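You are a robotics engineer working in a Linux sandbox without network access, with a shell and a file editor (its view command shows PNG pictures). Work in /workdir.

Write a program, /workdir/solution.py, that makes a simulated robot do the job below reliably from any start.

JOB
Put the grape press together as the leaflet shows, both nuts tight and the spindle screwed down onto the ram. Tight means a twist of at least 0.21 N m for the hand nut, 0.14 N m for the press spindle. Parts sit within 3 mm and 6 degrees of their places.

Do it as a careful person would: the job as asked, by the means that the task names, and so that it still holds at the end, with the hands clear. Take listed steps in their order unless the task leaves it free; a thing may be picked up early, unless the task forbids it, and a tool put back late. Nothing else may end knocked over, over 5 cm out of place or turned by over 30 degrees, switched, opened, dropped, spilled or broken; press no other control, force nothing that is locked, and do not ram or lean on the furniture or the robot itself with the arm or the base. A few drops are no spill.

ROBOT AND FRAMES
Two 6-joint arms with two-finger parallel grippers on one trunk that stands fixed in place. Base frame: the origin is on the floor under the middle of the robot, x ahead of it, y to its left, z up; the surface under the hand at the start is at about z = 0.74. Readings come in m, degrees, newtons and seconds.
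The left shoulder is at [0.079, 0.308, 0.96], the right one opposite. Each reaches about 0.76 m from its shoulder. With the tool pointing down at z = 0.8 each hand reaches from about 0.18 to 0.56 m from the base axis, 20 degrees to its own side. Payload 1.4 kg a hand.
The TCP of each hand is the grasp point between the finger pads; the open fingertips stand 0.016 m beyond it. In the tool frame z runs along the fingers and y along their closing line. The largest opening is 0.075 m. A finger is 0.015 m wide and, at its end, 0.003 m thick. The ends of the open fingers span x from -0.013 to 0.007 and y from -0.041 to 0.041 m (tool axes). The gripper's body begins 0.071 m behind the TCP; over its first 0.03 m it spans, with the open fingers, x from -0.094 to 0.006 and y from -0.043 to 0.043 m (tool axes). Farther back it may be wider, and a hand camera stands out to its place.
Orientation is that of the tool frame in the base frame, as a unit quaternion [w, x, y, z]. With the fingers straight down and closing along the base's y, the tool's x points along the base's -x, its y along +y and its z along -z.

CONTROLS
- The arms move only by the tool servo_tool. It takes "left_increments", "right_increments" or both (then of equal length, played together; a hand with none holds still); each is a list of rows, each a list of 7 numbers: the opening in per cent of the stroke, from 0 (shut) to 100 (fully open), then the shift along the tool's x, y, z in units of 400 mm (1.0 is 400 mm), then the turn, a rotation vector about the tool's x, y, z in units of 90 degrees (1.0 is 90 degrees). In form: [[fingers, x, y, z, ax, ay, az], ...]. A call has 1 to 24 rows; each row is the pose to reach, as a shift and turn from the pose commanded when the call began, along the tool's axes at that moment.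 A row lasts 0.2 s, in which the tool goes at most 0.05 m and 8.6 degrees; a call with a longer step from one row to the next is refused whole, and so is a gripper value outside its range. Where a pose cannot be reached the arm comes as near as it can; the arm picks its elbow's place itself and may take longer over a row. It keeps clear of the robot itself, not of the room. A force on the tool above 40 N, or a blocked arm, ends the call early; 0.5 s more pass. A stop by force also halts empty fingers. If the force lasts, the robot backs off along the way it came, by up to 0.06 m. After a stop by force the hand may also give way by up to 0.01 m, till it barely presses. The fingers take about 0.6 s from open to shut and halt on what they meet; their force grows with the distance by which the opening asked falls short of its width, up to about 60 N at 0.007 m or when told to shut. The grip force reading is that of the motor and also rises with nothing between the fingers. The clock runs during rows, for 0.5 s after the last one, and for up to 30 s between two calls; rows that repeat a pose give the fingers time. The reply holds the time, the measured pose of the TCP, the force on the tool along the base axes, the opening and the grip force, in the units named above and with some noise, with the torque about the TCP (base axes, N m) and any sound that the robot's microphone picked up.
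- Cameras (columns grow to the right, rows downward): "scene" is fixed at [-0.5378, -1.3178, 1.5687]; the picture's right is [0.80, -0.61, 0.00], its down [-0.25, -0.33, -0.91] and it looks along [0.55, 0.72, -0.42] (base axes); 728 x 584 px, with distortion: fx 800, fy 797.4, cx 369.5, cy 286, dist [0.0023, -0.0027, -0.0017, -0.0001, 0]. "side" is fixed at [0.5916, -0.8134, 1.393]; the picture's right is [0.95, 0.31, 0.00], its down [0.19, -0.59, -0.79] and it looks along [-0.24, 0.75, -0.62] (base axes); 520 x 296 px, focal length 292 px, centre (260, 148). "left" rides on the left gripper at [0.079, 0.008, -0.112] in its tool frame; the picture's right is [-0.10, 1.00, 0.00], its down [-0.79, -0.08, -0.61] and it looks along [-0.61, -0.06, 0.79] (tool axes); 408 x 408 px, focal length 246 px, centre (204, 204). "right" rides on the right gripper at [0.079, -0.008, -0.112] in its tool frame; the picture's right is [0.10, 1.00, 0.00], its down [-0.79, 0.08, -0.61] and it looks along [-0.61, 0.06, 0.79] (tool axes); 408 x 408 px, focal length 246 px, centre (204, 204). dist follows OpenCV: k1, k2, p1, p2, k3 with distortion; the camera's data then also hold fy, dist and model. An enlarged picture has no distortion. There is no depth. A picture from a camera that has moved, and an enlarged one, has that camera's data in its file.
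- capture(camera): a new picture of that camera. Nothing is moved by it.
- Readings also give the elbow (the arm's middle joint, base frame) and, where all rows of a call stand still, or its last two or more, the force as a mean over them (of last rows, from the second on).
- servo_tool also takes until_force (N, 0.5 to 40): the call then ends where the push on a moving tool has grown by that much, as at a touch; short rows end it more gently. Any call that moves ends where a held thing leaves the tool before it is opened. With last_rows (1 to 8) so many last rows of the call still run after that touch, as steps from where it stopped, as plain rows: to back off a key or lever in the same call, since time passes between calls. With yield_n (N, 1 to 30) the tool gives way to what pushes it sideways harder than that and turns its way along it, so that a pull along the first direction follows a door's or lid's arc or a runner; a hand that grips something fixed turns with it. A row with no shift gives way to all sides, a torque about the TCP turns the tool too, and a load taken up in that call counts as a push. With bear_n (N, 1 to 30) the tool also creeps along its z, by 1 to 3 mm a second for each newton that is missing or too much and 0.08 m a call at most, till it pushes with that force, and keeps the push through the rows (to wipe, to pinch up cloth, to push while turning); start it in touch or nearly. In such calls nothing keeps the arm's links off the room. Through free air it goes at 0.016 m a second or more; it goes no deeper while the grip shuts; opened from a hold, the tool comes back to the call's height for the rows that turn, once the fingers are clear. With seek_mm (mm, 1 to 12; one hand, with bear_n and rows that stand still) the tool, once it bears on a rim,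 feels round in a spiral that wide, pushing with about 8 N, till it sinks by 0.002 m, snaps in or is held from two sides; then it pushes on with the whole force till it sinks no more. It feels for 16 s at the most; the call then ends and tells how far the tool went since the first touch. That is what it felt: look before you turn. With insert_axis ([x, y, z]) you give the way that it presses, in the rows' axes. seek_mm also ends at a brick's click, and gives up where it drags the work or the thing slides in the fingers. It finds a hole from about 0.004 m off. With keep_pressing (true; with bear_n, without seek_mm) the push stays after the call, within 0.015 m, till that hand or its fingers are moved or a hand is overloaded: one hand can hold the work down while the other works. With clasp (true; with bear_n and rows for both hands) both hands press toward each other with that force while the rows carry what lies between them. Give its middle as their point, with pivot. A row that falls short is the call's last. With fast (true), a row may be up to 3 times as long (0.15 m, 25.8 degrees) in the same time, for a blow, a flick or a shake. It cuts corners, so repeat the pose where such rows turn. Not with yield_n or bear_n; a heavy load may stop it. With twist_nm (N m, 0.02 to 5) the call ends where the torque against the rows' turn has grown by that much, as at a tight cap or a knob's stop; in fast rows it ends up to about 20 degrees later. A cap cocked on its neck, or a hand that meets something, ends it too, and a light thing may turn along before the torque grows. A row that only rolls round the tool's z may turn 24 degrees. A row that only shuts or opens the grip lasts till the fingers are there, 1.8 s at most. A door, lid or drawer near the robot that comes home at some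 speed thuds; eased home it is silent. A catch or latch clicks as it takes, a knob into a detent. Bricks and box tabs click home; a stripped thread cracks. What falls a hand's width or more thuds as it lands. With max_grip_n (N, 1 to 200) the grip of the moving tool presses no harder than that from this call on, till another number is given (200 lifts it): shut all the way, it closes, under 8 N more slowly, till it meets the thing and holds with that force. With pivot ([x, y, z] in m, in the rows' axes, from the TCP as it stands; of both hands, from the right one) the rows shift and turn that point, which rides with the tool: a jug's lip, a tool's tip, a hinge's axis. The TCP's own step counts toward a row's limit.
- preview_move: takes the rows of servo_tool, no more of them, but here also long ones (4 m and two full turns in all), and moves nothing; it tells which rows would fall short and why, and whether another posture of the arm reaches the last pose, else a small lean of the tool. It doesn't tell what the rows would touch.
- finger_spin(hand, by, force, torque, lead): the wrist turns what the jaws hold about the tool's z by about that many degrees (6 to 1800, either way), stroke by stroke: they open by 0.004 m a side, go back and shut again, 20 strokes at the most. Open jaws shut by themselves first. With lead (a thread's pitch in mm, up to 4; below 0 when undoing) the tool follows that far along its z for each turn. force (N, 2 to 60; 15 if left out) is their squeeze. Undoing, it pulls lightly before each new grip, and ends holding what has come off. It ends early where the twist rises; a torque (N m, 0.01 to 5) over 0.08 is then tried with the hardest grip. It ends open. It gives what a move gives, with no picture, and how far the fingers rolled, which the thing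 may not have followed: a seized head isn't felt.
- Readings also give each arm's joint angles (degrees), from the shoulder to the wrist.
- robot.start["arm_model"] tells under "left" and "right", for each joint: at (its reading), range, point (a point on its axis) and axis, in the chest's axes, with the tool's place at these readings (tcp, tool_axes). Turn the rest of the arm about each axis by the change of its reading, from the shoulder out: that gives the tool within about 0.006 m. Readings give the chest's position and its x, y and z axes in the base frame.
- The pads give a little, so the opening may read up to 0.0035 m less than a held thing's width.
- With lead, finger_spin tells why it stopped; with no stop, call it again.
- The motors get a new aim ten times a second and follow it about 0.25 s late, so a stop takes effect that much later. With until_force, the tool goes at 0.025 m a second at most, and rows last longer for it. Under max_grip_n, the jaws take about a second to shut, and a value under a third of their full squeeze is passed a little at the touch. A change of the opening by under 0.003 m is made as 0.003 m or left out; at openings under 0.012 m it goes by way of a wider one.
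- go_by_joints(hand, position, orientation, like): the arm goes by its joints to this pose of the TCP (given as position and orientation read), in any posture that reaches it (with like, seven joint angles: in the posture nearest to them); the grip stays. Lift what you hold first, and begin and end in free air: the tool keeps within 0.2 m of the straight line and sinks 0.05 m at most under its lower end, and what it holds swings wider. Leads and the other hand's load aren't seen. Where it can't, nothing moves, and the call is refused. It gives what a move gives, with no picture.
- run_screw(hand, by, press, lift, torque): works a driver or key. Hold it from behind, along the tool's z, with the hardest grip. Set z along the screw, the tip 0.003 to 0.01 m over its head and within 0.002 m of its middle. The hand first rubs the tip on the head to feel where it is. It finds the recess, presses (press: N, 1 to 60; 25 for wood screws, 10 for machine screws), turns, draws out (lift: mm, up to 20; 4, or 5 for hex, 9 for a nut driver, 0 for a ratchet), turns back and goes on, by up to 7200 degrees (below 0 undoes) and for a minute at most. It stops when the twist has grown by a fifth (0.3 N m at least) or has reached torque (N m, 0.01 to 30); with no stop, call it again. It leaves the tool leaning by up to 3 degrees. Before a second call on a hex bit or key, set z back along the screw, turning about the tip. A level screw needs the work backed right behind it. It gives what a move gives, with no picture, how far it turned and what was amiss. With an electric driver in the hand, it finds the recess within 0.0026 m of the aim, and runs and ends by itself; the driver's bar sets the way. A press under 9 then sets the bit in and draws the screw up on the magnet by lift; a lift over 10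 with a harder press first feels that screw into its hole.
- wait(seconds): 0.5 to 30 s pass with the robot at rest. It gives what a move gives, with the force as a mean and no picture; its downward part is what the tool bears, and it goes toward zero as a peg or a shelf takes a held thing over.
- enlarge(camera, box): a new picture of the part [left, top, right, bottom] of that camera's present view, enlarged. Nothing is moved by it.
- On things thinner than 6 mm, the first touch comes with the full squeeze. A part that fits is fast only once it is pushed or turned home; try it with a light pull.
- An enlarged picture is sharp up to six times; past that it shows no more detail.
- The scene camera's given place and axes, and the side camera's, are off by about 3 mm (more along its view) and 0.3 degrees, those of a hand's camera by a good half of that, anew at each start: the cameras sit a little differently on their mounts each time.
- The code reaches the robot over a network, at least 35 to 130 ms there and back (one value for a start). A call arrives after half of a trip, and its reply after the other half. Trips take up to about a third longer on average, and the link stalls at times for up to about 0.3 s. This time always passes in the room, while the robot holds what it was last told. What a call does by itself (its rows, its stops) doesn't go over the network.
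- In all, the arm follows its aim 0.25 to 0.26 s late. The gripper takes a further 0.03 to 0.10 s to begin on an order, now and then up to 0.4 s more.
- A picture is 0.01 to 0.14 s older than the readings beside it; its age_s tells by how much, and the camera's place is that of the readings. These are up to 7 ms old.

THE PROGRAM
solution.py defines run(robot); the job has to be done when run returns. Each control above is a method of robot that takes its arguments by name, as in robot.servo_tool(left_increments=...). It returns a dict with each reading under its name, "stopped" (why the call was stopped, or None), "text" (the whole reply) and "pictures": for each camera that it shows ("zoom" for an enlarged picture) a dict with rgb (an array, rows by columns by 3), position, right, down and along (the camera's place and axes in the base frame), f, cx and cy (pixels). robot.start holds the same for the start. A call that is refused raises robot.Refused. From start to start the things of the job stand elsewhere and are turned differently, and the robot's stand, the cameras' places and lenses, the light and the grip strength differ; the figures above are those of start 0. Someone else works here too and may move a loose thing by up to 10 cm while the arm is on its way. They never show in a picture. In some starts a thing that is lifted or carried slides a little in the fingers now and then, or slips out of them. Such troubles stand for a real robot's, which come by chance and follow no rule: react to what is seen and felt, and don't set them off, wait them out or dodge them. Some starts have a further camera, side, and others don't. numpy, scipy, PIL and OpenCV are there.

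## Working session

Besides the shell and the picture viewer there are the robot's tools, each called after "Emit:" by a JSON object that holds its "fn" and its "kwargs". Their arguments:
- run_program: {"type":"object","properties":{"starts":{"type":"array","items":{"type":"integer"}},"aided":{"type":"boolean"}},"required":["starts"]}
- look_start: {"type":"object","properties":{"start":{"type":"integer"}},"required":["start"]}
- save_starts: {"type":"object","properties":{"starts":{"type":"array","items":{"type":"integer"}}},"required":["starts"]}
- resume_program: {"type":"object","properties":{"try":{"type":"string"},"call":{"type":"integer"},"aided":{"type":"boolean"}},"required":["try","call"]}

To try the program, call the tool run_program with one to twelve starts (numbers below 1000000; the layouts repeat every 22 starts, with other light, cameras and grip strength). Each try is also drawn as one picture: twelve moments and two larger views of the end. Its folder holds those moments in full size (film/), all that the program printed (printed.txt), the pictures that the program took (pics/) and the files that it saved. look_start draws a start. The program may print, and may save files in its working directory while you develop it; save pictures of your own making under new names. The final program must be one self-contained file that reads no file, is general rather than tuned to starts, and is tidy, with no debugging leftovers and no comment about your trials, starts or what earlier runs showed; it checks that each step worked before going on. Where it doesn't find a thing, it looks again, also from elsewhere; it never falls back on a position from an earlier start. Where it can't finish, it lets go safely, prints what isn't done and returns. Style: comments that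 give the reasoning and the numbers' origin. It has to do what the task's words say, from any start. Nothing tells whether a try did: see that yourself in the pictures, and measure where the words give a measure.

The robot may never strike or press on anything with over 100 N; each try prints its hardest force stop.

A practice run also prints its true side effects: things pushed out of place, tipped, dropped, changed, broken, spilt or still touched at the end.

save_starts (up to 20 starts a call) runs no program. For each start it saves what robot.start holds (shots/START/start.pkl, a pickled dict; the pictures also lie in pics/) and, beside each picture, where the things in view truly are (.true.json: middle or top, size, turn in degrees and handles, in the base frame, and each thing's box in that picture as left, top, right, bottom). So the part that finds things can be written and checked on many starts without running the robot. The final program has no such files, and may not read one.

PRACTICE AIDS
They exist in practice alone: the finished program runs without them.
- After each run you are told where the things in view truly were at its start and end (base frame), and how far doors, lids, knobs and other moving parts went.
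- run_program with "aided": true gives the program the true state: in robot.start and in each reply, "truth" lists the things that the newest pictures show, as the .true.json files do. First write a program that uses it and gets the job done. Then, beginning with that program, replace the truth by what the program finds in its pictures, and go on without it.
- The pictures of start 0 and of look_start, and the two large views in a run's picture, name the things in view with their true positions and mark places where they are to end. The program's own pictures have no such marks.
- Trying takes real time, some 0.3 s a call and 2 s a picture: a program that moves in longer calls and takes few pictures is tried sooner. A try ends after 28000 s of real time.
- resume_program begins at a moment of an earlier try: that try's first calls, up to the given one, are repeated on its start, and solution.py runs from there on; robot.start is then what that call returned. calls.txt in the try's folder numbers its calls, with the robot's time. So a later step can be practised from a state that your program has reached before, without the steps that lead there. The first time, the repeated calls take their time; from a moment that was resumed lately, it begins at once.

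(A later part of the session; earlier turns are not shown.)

```bash
cd /workdir; ls; ls src exp; wc src/*.py; cat src/a_math.py src/b_arm.py
```

```text
exp
mine
mont.py
pics
runs
shots
solution.py
src
start0
exp:
an1.py
an2.py
base.py
e1.py
e2.py
e3.py
e4.py
e5.py
e6.py
err.pkl
hd.py
load.py
m_err.py
m_err2.py
m_fing.py
m_fr.py
m_hand.py
m_more.py
m_more2.py
m_pan.py
m_parts.py
m_sp.py
t1.py
t2.py
t3.py
t_det.py
t_leaf.py
t_z.py
t_z2.py
t_z3.py
t_z4.py
t_z5.py
vis0.py

src:
a_math.py
b_arm.py
c_shapes.py
d_vision.py
e_kinds.py
f_belief.py
g_world.py
  119   446  3080 src/a_math.py
  237  1637 11791 src/b_arm.py
  328  2087 14808 src/c_shapes.py
  260  1810 14298 src/d_vision.py
   81   698  4714 src/e_kinds.py
  120   542  4685 src/f_belief.py
  341  2280 18767 src/g_world.py
 1486  9500 72143 total
import itertools
import math
from functools import cached_property

import cv2
import numpy as np
from numpy.lib.stride_tricks import sliding_window_view
from scipy.spatial import KDTree

# ---------------------------------------------------------------------------
# Poses: 4 x 4 matrices, metres and radians unless a name says otherwise
# ---------------------------------------------------------------------------
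MM = 0.001
DEG = math.pi / 180
X, Y, Z = np.eye(3)


def unit(v):
    v = np.asarray(v, float)
    return v / np.maximum(np.linalg.norm(v, axis=-1, keepdims=True), 1e-12)


def norm(v):
    return float(np.linalg.norm(v))


def lengths(v):
    return np.sqrt(np.einsum("...i,...i", v, v))


def wrap(angle):
    return (angle + math.pi) % math.tau - math.pi


def shift(x=0.0, y=0.0, z=0.0):
    T = np.eye(4)
    T[:3, 3] = x, y, z
    return T


def turn(vector, about=None):
    """The turn by a rotation vector, about the origin or about a given point."""
    T = np.eye(4)
    T[:3, :3] = cv2.Rodrigues(np.asarray(vector, float))[0]
    if about is not None:
        T[:3, 3] = about - T[:3, :3] @ about
    return T


def turn_of(T):
    """The rotation vector of a pose."""
    R = T[:3, :3]
    v = np.array([R[2, 1] - R[1, 2], R[0, 2] - R[2, 0], R[1, 0] - R[0, 1]]) / 2
    if norm(v) < 1e-3 and np.trace(R) < 0:
        return cv2.Rodrigues(np.ascontiguousarray(R))[0].ravel()
    return unit(v) * math.atan2(norm(v), (np.trace(R) - 1) / 2)


def inv(T):
    U = np.eye(4)
    U[:3, :3] = T[:3, :3].T
    U[:3, 3] = -T[:3, :3].T @ T[:3, 3]
    return U


def apply(T, points):
    return np.asarray(points, float) @ T[:3, :3].T + T[:3, 3]


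def nudged(T, step):
    """T shifted by step[:3] and turned about its own origin by step[3:], both along the base axes."""
    return shift(*step[:3]) @ turn(step[3:], T[:3, 3]) @ T


def gap(A, B):
    """The step that nudges A onto B."""
    return np.r_[B[:3, 3] - A[:3, 3], turn_of(B @ inv(A))]


def moved(T, step):
    """T shifted by step[:3] and turned by step[3:], both along its own axes."""
    return T @ shift(*step[:3]) @ turn(step[3:])


def step_to(A, B):
    """The step that moves A onto B."""
    D = inv(A) @ B
    return np.r_[D[:3, 3], turn_of(D)]


def adjoint(T):
    """Turns a small step along T's own axes into the same motion, told in the frame that T is given in."""
    A = np.zeros((6, 6))
    A[:3, :3] = A[3:, 3:] = T[:3, :3]
    A[:3, 3:] = np.cross(T[:3, 3], T[:3, :3].T).T
    return A


def spread(mm, degrees):
    """The covariance of a step. Either value may be one number or one for each axis."""
    return np.diag(np.r_[np.ones(3) * mm * MM, np.ones(3) * degrees * DEG] ** 2)


def ramp(value, zero, one):
    return np.clip((value - zero) / (one - zero), 0, 1)


def placed(x, y, z, yaw=0.0):
    return shift(x, y, z) @ turn(Z * yaw)


def yaw_of(T):
    return math.atan2(T[1, 0], T[0, 0])


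def swing(a, b):
    """The shortest rotation vector that takes direction a to direction b."""
    c = np.cross(a, b)
    return unit(c) * math.atan2(norm(c), np.dot(a, b))


# ---------------------------------------------------------------------------
# The arms. Link lengths and joint ranges are those of robot.start["arm_model"], put in one
# form for both sides: yaw, three pitches, wrist yaw and roll.
# ---------------------------------------------------------------------------
SHOULDER = np.array([0.06, 0.3, 0.0])       # the left yaw axis, from the chest
SHOULDER_OFFSET, UPPER_ARM, WRIST_LINK = 0.02, 0.264, 0.074
FOREARM = np.array([-0.06, 0.0, 0.245])
WRIST_TO_TCP = np.array([0.044, 0.0, 0.1663])
# The yaw is kept to the front, and the elbow (straight at 14 degrees) always a little bent.
LOWEST = np.array([-115, -86, 27, -86, -84, -116]) * DEG
HIGHEST = np.array([115, 116, 172, 86, 84, 116]) * DEG
# How far each joint's friction lets it stand from its command, as the readings show.
PLAY = np.array([0.3, 0.8, 0.6, 0.45, 0.45, 0.47]) * DEG
STROKE = 0.075
ROW_SHIFT, ROW_TURN, MOST_ROWS = 0.048, 8.4 * DEG, 24   # just within what servo_tool takes

# A finger's sections as the cameras show them, in mm in the tool frame: z, front x, back x, thickness.
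FINGER = np.array([[16, 6, -5, 2.5], [0, 6.5, -14.5, 4.5], [-20, 8, -32.5, 9.5], [-52, 6, -60, 22]])


def spins(axis, angles):
    """A stack of poses, turned about base axis 0, 1 or 2."""
    i, j = (axis + 1) % 3, (axis + 2) % 3
    T = np.tile(np.eye(4), np.shape(angles) + (1, 1))
    T[..., i, i] = T[..., j, j] = np.cos(angles)
    T[..., j, i] = np.sin(angles)
    T[..., i, j] = -T[..., j, i]
    return T


def finger_balls():
    """Balls (x, y, z, radius) that fill the finger on the +y side of a shut gripper."""
    balls = []
    for z in (14.5, 10.5, 6, 0, -7, -15, -24, -35, -47):
        front, back, thick = (np.interp(-z, -FINGER[:, 0], FINGER[:, k]) for k in (1, 2, 3))
        count = math.ceil((front - back - thick) / max(4.0, 0.7 * thick)) + 1
        balls += [(x, thick / 2, z, thick / 2) for x in np.linspace(front - thick / 2, back + thick / 2, count)]
    return np.array(balls + [(-68, 10, -52, 10), (-84, 10, -52, 10)]) * MM


def body_balls(sign):
    """Balls for the gripper's body, its roll motor, and the camera on its stalk."""
    balls = [(x, y, -76, 17) for x in (-8, -32, -56, -80) for y in (-40, -14, 14, 40)]
    balls += [(-44, 0, z, 35) for z in (-105, -135)]
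    balls += [(x, 4 * sign, -125, 11) for x in (0, 20, 40, 60)] + [(87, 8 * sign, -122, 20)]
    return np.array(balls) * MM


FINGER_BALLS = finger_balls()
LINK_BALLS = {1: np.array([(0, 0, z, 45) for z in (0, 60, 120, 180)] + [(0, 0, 264, 55)]) * MM,
              2: np.array([(-55, 0, 20, 52)] + [(-60, 0, z, 34) for z in (75, 115, 155, 195)] + [(-60, 0, 245, 45)]) * MM,
              3: np.array([(0, 0, 74, 40), (-45, 0, 70, 36)]) * MM}


class Chain:
    """The geometry of one arm. Every method takes single values or stacks of them."""

    def __init__(self, side, chest):
        self.sign = 1 if side == "left" else -1
        self.base = np.asarray(chest, float) + SHOULDER * [1, self.sign, 1]
        self.body = body_balls(self.sign)

    def frames(self, q):
        """The frame of each joint, then that of the tool."""
        q = np.asarray(q)
        offsets = self.base, X * SHOULDER_OFFSET, Z * UPPER_ARM, FOREARM, Z * WRIST_LINK, 0 * Z
        frames, T = [], np.eye(4)
        for k, (axis, offset) in enumerate(zip((2, 1, 1, 1, 0, 2), offsets)):
            T = T @ shift(*offset) @ spins(axis, q[..., k])
            frames.append(T)
        return frames + [T @ shift(*WRIST_TO_TCP)]

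    def tool(self, q):
        return self.frames(q)[-1]

    def jacobian(self, q):
        """How the TCP shifts and the tool turns (base axes) with each joint."""
        frames = self.frames(q)
        axes = [T[:3, axis] for T, axis in zip(frames, (2, 1, 1, 1, 0, 2))]
        return np.array([np.r_[np.cross(a, frames[-1][:3, 3] - T[:3, 3]), a] for a, T in zip(axes, frames)]).T

    def joints(self, T):
        """The elbow-up joints for a tool pose. Out of reach, the elbow comes out straight."""
        R = T[..., :3, :3]
        wrist = T[..., :3, 3] - R @ WRIST_TO_TCP - self.base
        yaw = np.arctan2(wrist[..., 1], wrist[..., 0])
        L = spins(2, -yaw)[..., :3, :3] @ R
        pitch = np.arctan2(L[..., 0, 2], L[..., 2, 2]) % math.tau
        sideways = -np.arcsin(np.clip(L[..., 1, 2], -1, 1))
        roll = np.arctan2(L[..., 1, 0], L[..., 1, 1])
        out = np.hypot(wrist[..., 0], wrist[..., 1]) - SHOULDER_OFFSET - WRIST_LINK * np.sin(pitch)
        up = wrist[..., 2] - WRIST_LINK * np.cos(pitch)
        a, b = UPPER_ARM, norm(FOREARM)
        bend = np.arccos(np.clip((out ** 2 + up ** 2 - a * a - b * b) / (2 * a * b), -1, 1))
        shoulder = np.arctan2(out, up) - np.arctan2(b * np.sin(bend), a + b * np.cos(bend))
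        elbow = bend + math.atan2(-FOREARM[0], FOREARM[2])
        return np.stack([yaw, shoulder, elbow, pitch - shoulder - elbow, sideways, roll], axis=-1)

    def balls(self, q, opening):
        """Centres and radii of balls that fill the arm: first the fingers, then the body, then the links."""
        frames = self.frames(q)
        finger = FINGER_BALLS + [0, opening / 2, 0, 0]
        groups = [(frames[-1], np.vstack([finger, finger * [1, -1, 1, 1], self.body]))]
        groups += [(frames[k], balls) for k, balls in LINK_BALLS.items()]
        centres = [balls[:, :3] @ np.swapaxes(T[..., :3, :3], -1, -2) + T[..., None, :3, 3] for T, balls in groups]
        return np.concatenate(centres, axis=-2), np.concatenate([balls[:, 3] for _, balls in groups])


def slack(q):
    """How far the joint nearest to an end of its range is from it; below zero, the pose is out of reach."""
    return np.minimum(q - LOWEST, HIGHEST - q).min(axis=-1)


def read_pose(reply, side):
    w, *v = unit(reply[side + "_orientation"])
    return shift(*reply[side + "_position"]) @ turn(unit(v) * 2 * math.atan2(norm(v), w))


class Arm(Chain):
    """Drives one arm to joint values as they are read, making up for the joints' friction and sag.

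    A joint stays put while its command lies within a band round it, and trails at that band's end when
    it moves. The band's middle (sag) and half width (play) are learnt as the arm works.
    """

    def __init__(self, robot, side):
        super().__init__(side, robot.start["chest position"])
        self.robot, self.side = robot, side
        self.note(robot.start)
        self.command = self.read.copy()
        self.width = STROKE                  # the opening asked for
        self.band = np.c_[np.zeros(6), PLAY]
        self.band_doubt = np.tile(np.diag([0.3 * DEG, 0.2 * DEG]) ** 2, (6, 1, 1))

    def note(self, reply):
        self.read = read_pose(reply, self.side)
        self.q = self.joints(self.read)
        self.angles = list(reply[self.side + "_joint angles"])
        self.opening = reply[self.side + "_opening"]
        self.torque = np.array(reply[self.side + "_ft_torque"])

    def send(self, poses, widths=None, **options):
        """Commands the poses, a row each. Returns why the robot stopped, or None."""
        plan = list(zip(poses, widths or [self.width] * len(poses)))
        for first in range(0, len(plan), MOST_ROWS):
            part = plan[first:first + MOST_ROWS]
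            steps = [(inv(self.command) @ T, width) for T, width in part]
            rows = [[100 * width / STROKE, *(D[:3, 3] / 0.4), *(turn_of(D) / (90 * DEG))] for D, width in steps]
            reply = self.robot.servo_tool(**{self.side + "_increments": np.array(rows).tolist()}, **options)
            self.note(reply)
            self.command, self.width = part[-1]
            if reply["stopped"]:
                self.command = self.read.copy()     # as the robot does after a stop
                return reply["stopped"]
        return None

    def rows_through(self, commands, pace=1.0):
        """Poses through the joint commands, as few as rows of `pace` times the full length allow."""
        poses, q = [self.command], self.joints(self.command)
        for goal in commands:
            for count in itertools.count(1):
                more = list(self.tool(np.linspace(q, goal, count + 1)[1:]))
                steps = np.array([gap(A, B) for A, B in zip(poses[-1:] + more, more)])
                if max(lengths(steps[:, :3]).max() / ROW_SHIFT, lengths(steps[:, 3:]).max() / ROW_TURN) <= pace:
                    break
            poses, q = poses + more, goal
        return poses[1:]

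    def lead(self, path):
        """Commands for a joint path, each at the end of the band toward which its joint moves."""
        sag, play = self.band.T
        ahead = np.clip(self.joints(self.command) - self.q, sag - play, sag + play)
        commands, last = [], self.q
        for q in path:
            moving = np.abs(q - last) > 0.04 * DEG
            ahead = np.where(moving, sag + play * np.sign(q - last), ahead)
            if not commands:
                commands.append(self.q + ahead)     # takes up the play, so that all joints start together
            last = np.where(moving, q, last)
            commands.append(last + ahead)
        return commands

    def follow(self, path, pace=1.0, **options):
        """Moves along a joint path. Returns why the robot stopped, or None."""
        before = self.q
        poses = self.rows_through(self.lead(path), pace)
        stopped = self.send(poses + poses[-1:], **options)
        far = min(1.0, norm(self.q - before) / (60 * DEG))
        self.band_doubt += far * np.diag([0.2 * DEG, 0.08 * DEG]) ** 2
        return stopped

    def load_changed(self):
        self.band_doubt[1:4, 0, 0] += (0.5 * DEG) ** 2

    def jump(self, command):
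        """A short step by joints: unlike rows it is exact, and doesn't build on the last command."""
        T = self.tool(command)
        half = turn_of(T) / 2
        quaternion = [math.cos(norm(half)), *(unit(half) * math.sin(norm(half))).tolist()]
        try:
            self.note(self.robot.go_by_joints(hand=self.side, position=T[:3, 3].tolist(), orientation=quaternion,
                                              like=self.angles))
            self.command = T
        except self.robot.Refused:
            self.send(self.rows_through([command]))

    def settle(self, q, within=0.5 * MM, tip=(0, 0, 0), tries=6):
        """Corrects in free air until `tip` (tool frame) is read that near its place, sideways.

        Height counts half as much, and a turn by a lever of 0.04 m.
        """
        goal = self.tool(q) @ shift(*tip)
        for _ in range(tries):
            error = gap(self.read @ shift(*tip), goal)
            if max(norm(error[:2]), abs(error[2]) / 2, 0.04 * norm(error[3:])) < within:
                break
            before, command = self.q, self.lead([q])[-1]
            self.jump(command)
            way = np.sign(q - before) * (np.abs(q - before) > 0.04 * DEG)
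            for k in np.flatnonzero(way):
                # A joint that didn't stir has its band's end a little farther still.
                stuck = (self.q[k] - before[k]) * way[k] < 0.03 * DEG
                ahead = command[k] - self.q[k] + stuck * way[k] * 0.08 * DEG
                h, P = np.array([1, way[k]]), self.band_doubt[k] + np.diag([0.05 * DEG, 0.01 * DEG]) ** 2
                gain = P @ h / (h @ P @ h + (0.1 * DEG) ** 2)
                self.band[k] += gain * (ahead - h @ self.band[k])
                self.band_doubt[k] = P - np.outer(gain, h @ P)
            self.band[:, 1] = np.clip(self.band[:, 1], 0.3 * PLAY, 3 * PLAY)

    def relax(self):
        """Puts the command in the middle of the friction band, so that the arm pushes on nothing."""
        self.send(self.rows_through([self.q + self.band[:, 0]]))

    def fingers(self, width):
        return self.send([self.command], [min(width, STROKE)])
```

```bash
cd /workdir; cat src/c_shapes.py
```

```text
# ---------------------------------------------------------------------------
# Shapes: edges to find a thing by, solids to keep clear of and to be hidden by
# ---------------------------------------------------------------------------
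RED, WARM, BLACK, PALE, STEEL = range(5)    # paint; wood and brass; knobs; white plastic; bare metal
TELLING = np.array([1, 1, 1, 0.25, 0.15])   # how much each colour says: the table is pale too, and steel mirrors
OUT, IN, UP, DOWN = (1, 0), (-1, 0), (0, 1), (0, -1)    # face normals of round things: radial, axial
ENDLESS = 9000.0


def radial(degrees):
    angles = np.asarray(degrees) * DEG
    return np.stack([np.cos(angles), np.sin(angles), 0 * angles], axis=-1)


class Shape:
    """Built in mm, kept in m.

    An edge is a row of samples, each with its two faces' normals. A sharp edge shows while either face
    does. A bevelled one shows only as the outline, its radius out from the sample, and so does the flank
    of a cylinder (side +1 or -1). A solid is what a box and an upright ring have in common.
    """

    def __init__(self, spacing):
        self.spacing, self.samples, self.solids, self.marks = spacing, [], [], []

    def edge(self, points, tangents, a, b, length, bevel=0.0, side=0):
        count = len(points)
        columns = [np.broadcast_to(v, (count, 3)) for v in (points * MM, tangents, a, b)]
        self.samples.append(np.c_[(*columns, np.tile([bevel * MM, side, length * MM / count], (count, 1)))])

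    def shares(self, length):
        count = max(2, round(length / self.spacing))
        return (np.arange(count) + 0.5) / count

    def line(self, start, end, a, b, bevel=0.0, side=0):
        way = np.subtract(end, start, dtype=float)
        self.edge(start + np.outer(self.shares(norm(way)), way), unit(way), a, b, norm(way), bevel, side)

    def arc(self, centre, radius, a, b, start=0, end=360, bevel=0.0):
        length = radius * (end - start) * DEG
        out = radial(start + (end - start) * self.shares(max(length, self.spacing * (end - start) / 24)))
        self.edge(centre + radius * out, np.cross(Z, out), out * a[0] + Z * a[1], out * b[0] + Z * b[1], length, bevel)

    def hole(self, x, y, z, radius, face=UP):
        self.arc((x, y, z), radius, face, face)

    def solid(self, stuff, low, high, ring=(0, 0, 0, ENDLESS)):
        self.solids.append([*low, *high, *ring, stuff])

    def ring(self, stuff, x, y, inner, outer, bottom, top, from_x=-ENDLESS):
        self.solid(stuff, (max(x - outer, from_x), y - outer, bottom), (x + outer, y + outer, top), (x, y, inner, outer))

    def cylinder(self, stuff, x, y, radius, bottom, top, ends=(DOWN, UP), bore=0):
        for side in (-1, 1):
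            self.line((x, y, bottom), (x, y, top), 0 * Z, 0 * Z, radius, side)
        for end in ends:
            self.arc((x, y, top if end == UP else bottom), radius, OUT, end)
        self.ring(stuff, x, y, bore, radius, bottom, top)

    def box(self, stuff, low, high, bevel=0.0):
        corners = np.array([low, high]) + [[bevel], [-bevel]]
        for k, i, j in ((0, 1, 2), (1, 2, 0), (2, 0, 1)):
            for m, n in itertools.product((0, 1), repeat=2):
                ends = corners.astype(float)
                ends[:, i], ends[:, j] = corners[m, i], corners[n, j]
                self.line(*ends, np.eye(3)[i] * (2 * m - 1), np.eye(3)[j] * (2 * n - 1), bevel)
        self.solid(stuff, np.add(low, 0.3 * bevel), np.subtract(high, 0.3 * bevel))

    def knob(self, lobes, radius, corner, dip, bottom, top):
        """A polygon with round corners, whose sides dip in a little."""
        half = 180 / lobes
        for angle in np.arange(lobes) * 2 * half:
            here, there = (radius - corner) * radial([angle, angle + 2 * half])
            before, after = radial([angle - half, angle + half])
            for z, end in ((bottom, DOWN), (top, UP)):
                out = after * (corner - dip) + Z * z
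                self.line(here + out, there + out, after, Z * end[1])
                self.arc(here + Z * z, corner, OUT, end, angle - half, angle + half)
            self.line(here + Z * bottom, here + Z * top, before, after, corner)
        self.ring(BLACK, 0, 0, 0, (radius - corner) * math.cos(half * DEG) + corner - dip, bottom, top)

    def done(self):
        E, S = np.vstack(self.samples), np.array(self.solids, float)
        self.points, self.tangents, self.face_a, self.face_b = (E[:, k:k + 3] for k in (0, 3, 6, 9))
        self.bevel, self.side, self.length = E[:, 12:].T
        self.low, self.high, self.axis = S[:, 0:3] * MM, S[:, 3:6] * MM, S[:, 6:8] * MM
        self.inner, self.outer = S[:, 8] * MM, S[:, 9] * MM
        self.bounds = np.array([self.low.min(axis=0), self.high.max(axis=0)])
        self.middle = self.bounds.mean(axis=0)
        # The skin: points spread evenly just over the surface; under each is a spot to take the colour at.
        cloud = np.random.default_rng(0).uniform(self.bounds[0] - MM, self.bounds[1] + MM, (12000, 3))
        self.skin = cloud[np.abs(self.distance(cloud) - MM) < 0.8 * MM][:260]
        slope = np.stack([self.distance(self.skin + e * 1e-5) - self.distance(self.skin) for e in np.eye(3)], axis=1)
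        self.spots = self.skin - unit(slope) * (self.distance(self.skin)[:, None] + MM)
        self.stuff = S[self.distances(self.skin).argmin(axis=1), 10].astype(int)
        if self.marks:
            marks = np.array(self.marks)
            self.spots, self.stuff = marks[:, :3] * MM, marks[:, 3].astype(int)
            self.skin, self.middle = self.spots + Z * MM, self.spots.mean(axis=0)
        self.radius = lengths(np.vstack([self.skin, self.points]) - self.middle).max()
        self.extent = norm(np.abs(self.bounds - self.middle).max(axis=0))
        return self

    def distances(self, points):
        """From each point to each solid; below zero inside."""
        p = points[..., None, :]
        box = np.maximum(self.low - p, p - self.high)
        away = lengths(p[..., :2] - self.axis)
        ring = np.maximum(np.where(self.inner > 0, self.inner - away, -1), away - self.outer)
        flat = np.maximum(lengths(np.maximum(box[..., :2], 0)) + np.minimum(box[..., :2].max(axis=-1), 0), ring)
        return np.hypot(np.maximum(flat, 0), np.maximum(box[..., 2], 0)) + np.minimum(np.maximum(flat, box[..., 2]), 0)

    def distance(self, points):
        return self.distances(points).min(axis=-1)

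    def hides(self, points, eye):
        """Whether a solid lies between each point and the eye."""
        p, way = points[:, None], (eye - points + 1e-12)[:, None]
        near, far = (self.low - p) / way, (self.high - p) / way
        enter = np.maximum(np.minimum(near, far).max(axis=-1), 0)
        leave = np.minimum(np.maximum(near, far).min(axis=-1), 1)
        off, flat = p[..., :2] - self.axis, lengths(way[..., :2])
        closest = -(off * way[..., :2]).sum(axis=-1) / flat ** 2
        miss = (off ** 2).sum(axis=-1) - (closest * flat) ** 2
        outer, inner = (np.sqrt(np.maximum(r ** 2 - miss, 0)) / flat for r in (self.outer, self.inner))
        enter, leave = np.maximum(enter, closest - outer), np.minimum(leave, closest + outer)
        return ((enter < leave) & ((enter < closest - inner) | (leave > closest + inner))).any(axis=1)

    def outline(self, eye, most=None):
        """The edge samples seen from the eye: points, the same just off the surface, tangents, lengths, and
        which of them part the shape from something else."""
        sight = unit(eye - self.points)
        a, b = (self.face_a * sight).sum(axis=1), (self.face_b * sight).sum(axis=1)
        shown = np.flatnonzero((self.side != 0) | np.where(self.bevel > 0, a * b < 0, np.maximum(a, b) > 0.05))
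        if most and len(shown) > most:
            shown = shown[np.linspace(0, len(shown) - 1, most).astype(int)]
        tangents, side, bevel = self.tangents[shown], self.side[shown], self.bevel[shown, None]
        outward = self.face_a[shown] + self.face_b[shown]
        across = unit(np.cross(tangents, sight[shown]))
        across *= np.where(side != 0, side, np.sign((across * outward).sum(axis=1)))[:, None]
        points = self.points[shown] + across * bevel
        lifted = points + 0.4 * MM * np.where(bevel > 0, across, outward)
        seen = ~self.hides(lifted, eye)
        outer = (a * b <= 0) | (a == b)
        return points[seen], lifted[seen], tangents[seen], self.length[shown][seen], outer[shown][seen]


# The sizes below (mm) were measured in enlarged pictures of the parts. Each part's origin is in the
# middle of its underside, z up as it sits in the press.
FLOOR, ROD_X, ROD_TOP = 12, 100, 170
DISH_FLOOR, SIEVE_STEP, SIEVE_HOLE = 3, 10, 1.6
EYE_X, EYE_Y, EYE_TOP = 10, 77, 78
LEG, RAM_HEIGHT, TUBE_LENGTH, BAR_HEIGHT, NUT_HEIGHT, SPINDLE_LENGTH = 22, 100, 113, 22, 18, 82
PEG_Y, PEG_FOOT, PEG_TOP, HOLDER_TOP = 35, 16, 51, 40
STAPLE_HOLES, SPINDLE_HOLE = (-70, -5), 68


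def pan_shape():
    """The origin is on the table under the ring's middle; the rods are along x, the spout points to -y."""
    s = Shape(3.5)
    s.box(RED, (-122.2, -90.1, 1.9), (122.2, 90.1, 11.8), bevel=4.9)
    for radius, face in ((74, OUT), (68, IN)):
        s.arc(Z * 23.6, radius, face, UP, -78, 258)
        s.arc(Z * 11.8, radius, face, face, -78, 258)
    s.ring(RED, 0, 0, 68, 74, 11, 23.6)
    for sign in (-1, 1):
        s.cylinder(STEEL, sign * ROD_X, 0, 5, 11.8, 148, ends=(UP,))
        s.cylinder(STEEL, sign * ROD_X, 0, 3.85, 148, ROD_TOP - 1, ends=())
        s.arc((sign * ROD_X, 0, ROD_TOP), 2.9, (1, 1), UP)
        s.box(RED, (sign * 11.7 - 2, -118, 11.8), (sign * 11.7 + 2, -74, 23.6))
    return s.done()


def dish_shape():
    s = Shape(3)
    s.cylinder(STEEL, 0, 0, 55, 0, 17, bore=52)
    s.arc(Z * 17, 52, IN, UP)
    s.arc(Z * DISH_FLOOR, 52, IN, IN)
    s.ring(STEEL, 0, 0, 0, 52, 0, DISH_FLOOR - 0.5)
    return s.done()


def sieve_shape():
    """The four circles on which the dish's holes lie."""
    s = Shape(0.8)
    for k in range(1, 5):
        s.hole(0, 0, DISH_FLOOR, k * SIEVE_STEP)
    s.ring(STEEL, 0, 0, 52, 55, 0, 17)
    return s.done()


def half_shape():
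    """The origin is the basket's axis; nine staves bulge toward +x, with two hoops and two eyes."""
    s = Shape(4)
    for middle in range(-80, 81, 20):
        for radius, face in ((65.2, OUT), (57.3, IN)):
            s.arc(0 * Z, radius, face, DOWN, middle - 8.6, middle + 8.6)
            s.arc(Z * 85, radius, face, UP, middle - 8.6, middle + 8.6)
    for sign in (-1, 1):
        out = radial(sign * 88.8)
        end = sign * np.cross(Z, out)
        s.line(out * 57.3, out * 57.3 + Z * 85, -out, end)
        s.line(out * 65.2, out * 65.2 + Z * 85, out, end)
        s.line(out * 57.3 + Z * 85, out * 65.2 + Z * 85, Z, end)
    s.ring(WARM, 0, 0, 57.3, 65.2, 0, 85, from_x=1.7)
    for bottom, top in ((16, 28), (64, 77)):
        s.arc(Z * bottom, 66.3, OUT, DOWN, -88, 88)
        s.arc(Z * top, 66.3, OUT, UP, -88, 88)
        s.ring(STEEL, 0, 0, 65, 66.3, bottom, top, from_x=1.7)
    for y in (-EYE_Y, EYE_Y):
        s.cylinder(STEEL, EYE_X, y, 8.5, 62, EYE_TOP)
        s.hole(EYE_X, y, EYE_TOP, 5.7)
    return s.done()


def staple_shape():
    s = Shape(1.5)
    s.box(WARM, (-16, -6, LEG), (16, 6, 38), bevel=2)
    for x in (-EYE_X, EYE_X):
        s.cylinder(STEEL, x, 0, 2.75, 3, LEG, ends=())
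        s.ring(STEEL, x, 0, 0, 1.5, 0, 3)
    return s.done()


def ram_shape():
    s = Shape(3)
    s.cylinder(WARM, 0, 0, 48.6, 0.8, 15.3)
    s.cylinder(WARM, 0, 0, 14.7, 15.3, 94.3, ends=(DOWN,))
    s.cylinder(STEEL, 0, 0, 15.6, 94.3, RAM_HEIGHT - 0.7)
    return s.done()


def tube_shape():
    s = Shape(2)
    s.cylinder(STEEL, 0, 0, 9.5, 0, TUBE_LENGTH, bore=6)
    s.hole(0, 0, TUBE_LENGTH, 6.7)
    s.hole(0, 0, 0, 6.7, DOWN)
    return s.done()


def bar_shape():
    s = Shape(3)
    s.box(RED, (-118, -15, 0), (118, 15, BAR_HEIGHT))
    for x, radius in ((-ROD_X, 6), (0, 6.85), (ROD_X, 6)):
        s.hole(x, 0, BAR_HEIGHT, radius)
        s.hole(x, 0, 0, radius, DOWN)
    return s.done()


def nut_shape():
    s = Shape(1.5)
    s.knob(8, 16, 3.8, 0.3, 5.2, 16.2)
    s.ring(BLACK, 0, 0, 0, 14, 15, NUT_HEIGHT - 0.2)
    s.arc(Z * NUT_HEIGHT, 14.3, OUT, UP, bevel=0.1)
    s.cylinder(BLACK, 0, 0, 8.4, 0, 5.2, ends=(DOWN,))
    s.hole(0, 0, NUT_HEIGHT, 4.3)
    s.hole(0, 0, 0, 4.3, DOWN)
    return s.done()


def spindle_shape():
    s = Shape(2)
    s.knob(6, 25, 5.5, 0.1, 67.8, 81.2)
    s.ring(BLACK, 0, 0, 0, 20, 66.5, SPINDLE_LENGTH - 0.5)
    s.cylinder(BLACK, 0, 0, 9.2, 60.5, 66.5, ends=(DOWN,))
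    s.cylinder(STEEL, 0, 0, 5.5, 5, 60.5, ends=())
    s.arc(0 * Z, 3, (1, -1), DOWN)
    s.ring(STEEL, 0, 0, 0, 3, 0, 5)
    return s.done()


def stand_shape(half_x, half_y, top):
    """A white block on a thin black foot."""
    s = Shape(4)
    s.box(PALE, (-half_x, -half_y, 3.7), (half_x, half_y, top))
    return s


def tube_stand_shape():
    s = stand_shape(30, 70, PEG_FOOT)
    for y in (-PEG_Y, PEG_Y):
        s.ring(PALE, 0, y, 0, 5, PEG_FOOT, PEG_TOP)
    return s.done()


def holder_shape():
    s = stand_shape(105, 27.5, HOLDER_TOP)
    for x, leg in itertools.product(STAPLE_HOLES, (-EYE_X, EYE_X)):
        s.hole(x + leg, 0, HOLDER_TOP, 4.1)
    s.hole(SPINDLE_HOLE, 0, HOLDER_TOP, 7.1)
    return s.done()


def leaflet_shape():
    """An A3 board, y up its face, with a prop behind. It is known by its last drawing, a red square on white."""
    s = Shape(3)
    square = [(82, 21.5), (159, 21.5), (159, 79.5), (82, 79.5)]
    for start, end in zip(square, square[1:] + square[:1]):
        s.line((*start, 0), (*end, 0), Z, Z)
    s.marks += [(x, y, 0, RED) for x in (88, 96, 145, 153) for y in (27, 34, 67, 74)]
    s.marks += [(x, y, 0, PALE) for x in (60, 72, 169, 181) for y in range(20, 83, 6)]
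    s.solid(PALE, (-210, 0, -5), (210, 297, 0))
    s.solid(PALE, (-90, 60, -110), (90, 220, -5))
    return s.done()


def fingers_shape(opening):
    """Both fingers as the hand's own camera sees them: the edges of their front faces."""
    s = Shape(2)
    half = opening / MM / 2
    sections = [(15.5, 6, 1, 2), (0, 6.5, 0.3, 4.5), (-20, 8, 1.5, 9.5), (-40, 6.8, 1.8, 18.5)]
    for sign in (-1, 1):
        for (z0, x0, *near), (z1, x1, *far) in zip(sections, sections[1:]):
            for y0, y1 in zip(near, far):
                s.line((x0, sign * (half + y0), z0), (x1, sign * (half + y1), z1), X, X)
    s.solid(BLACK, (-60, -40, -70), (0, 40, -60))
    return s.done()


def trunk_shape():
    """The beam that carries the arms, the column under it and the mast on it; the origin is the chest."""
    s = Shape(50)
    s.box(BLACK, (-190, -440, -125), (135, 440, -67))
    s.solid(BLACK, (-130, -90, -900), (50, 90, -125))
    s.ring(BLACK, 0, 0, 0, 32, -67, 800)
    return s.done()
```

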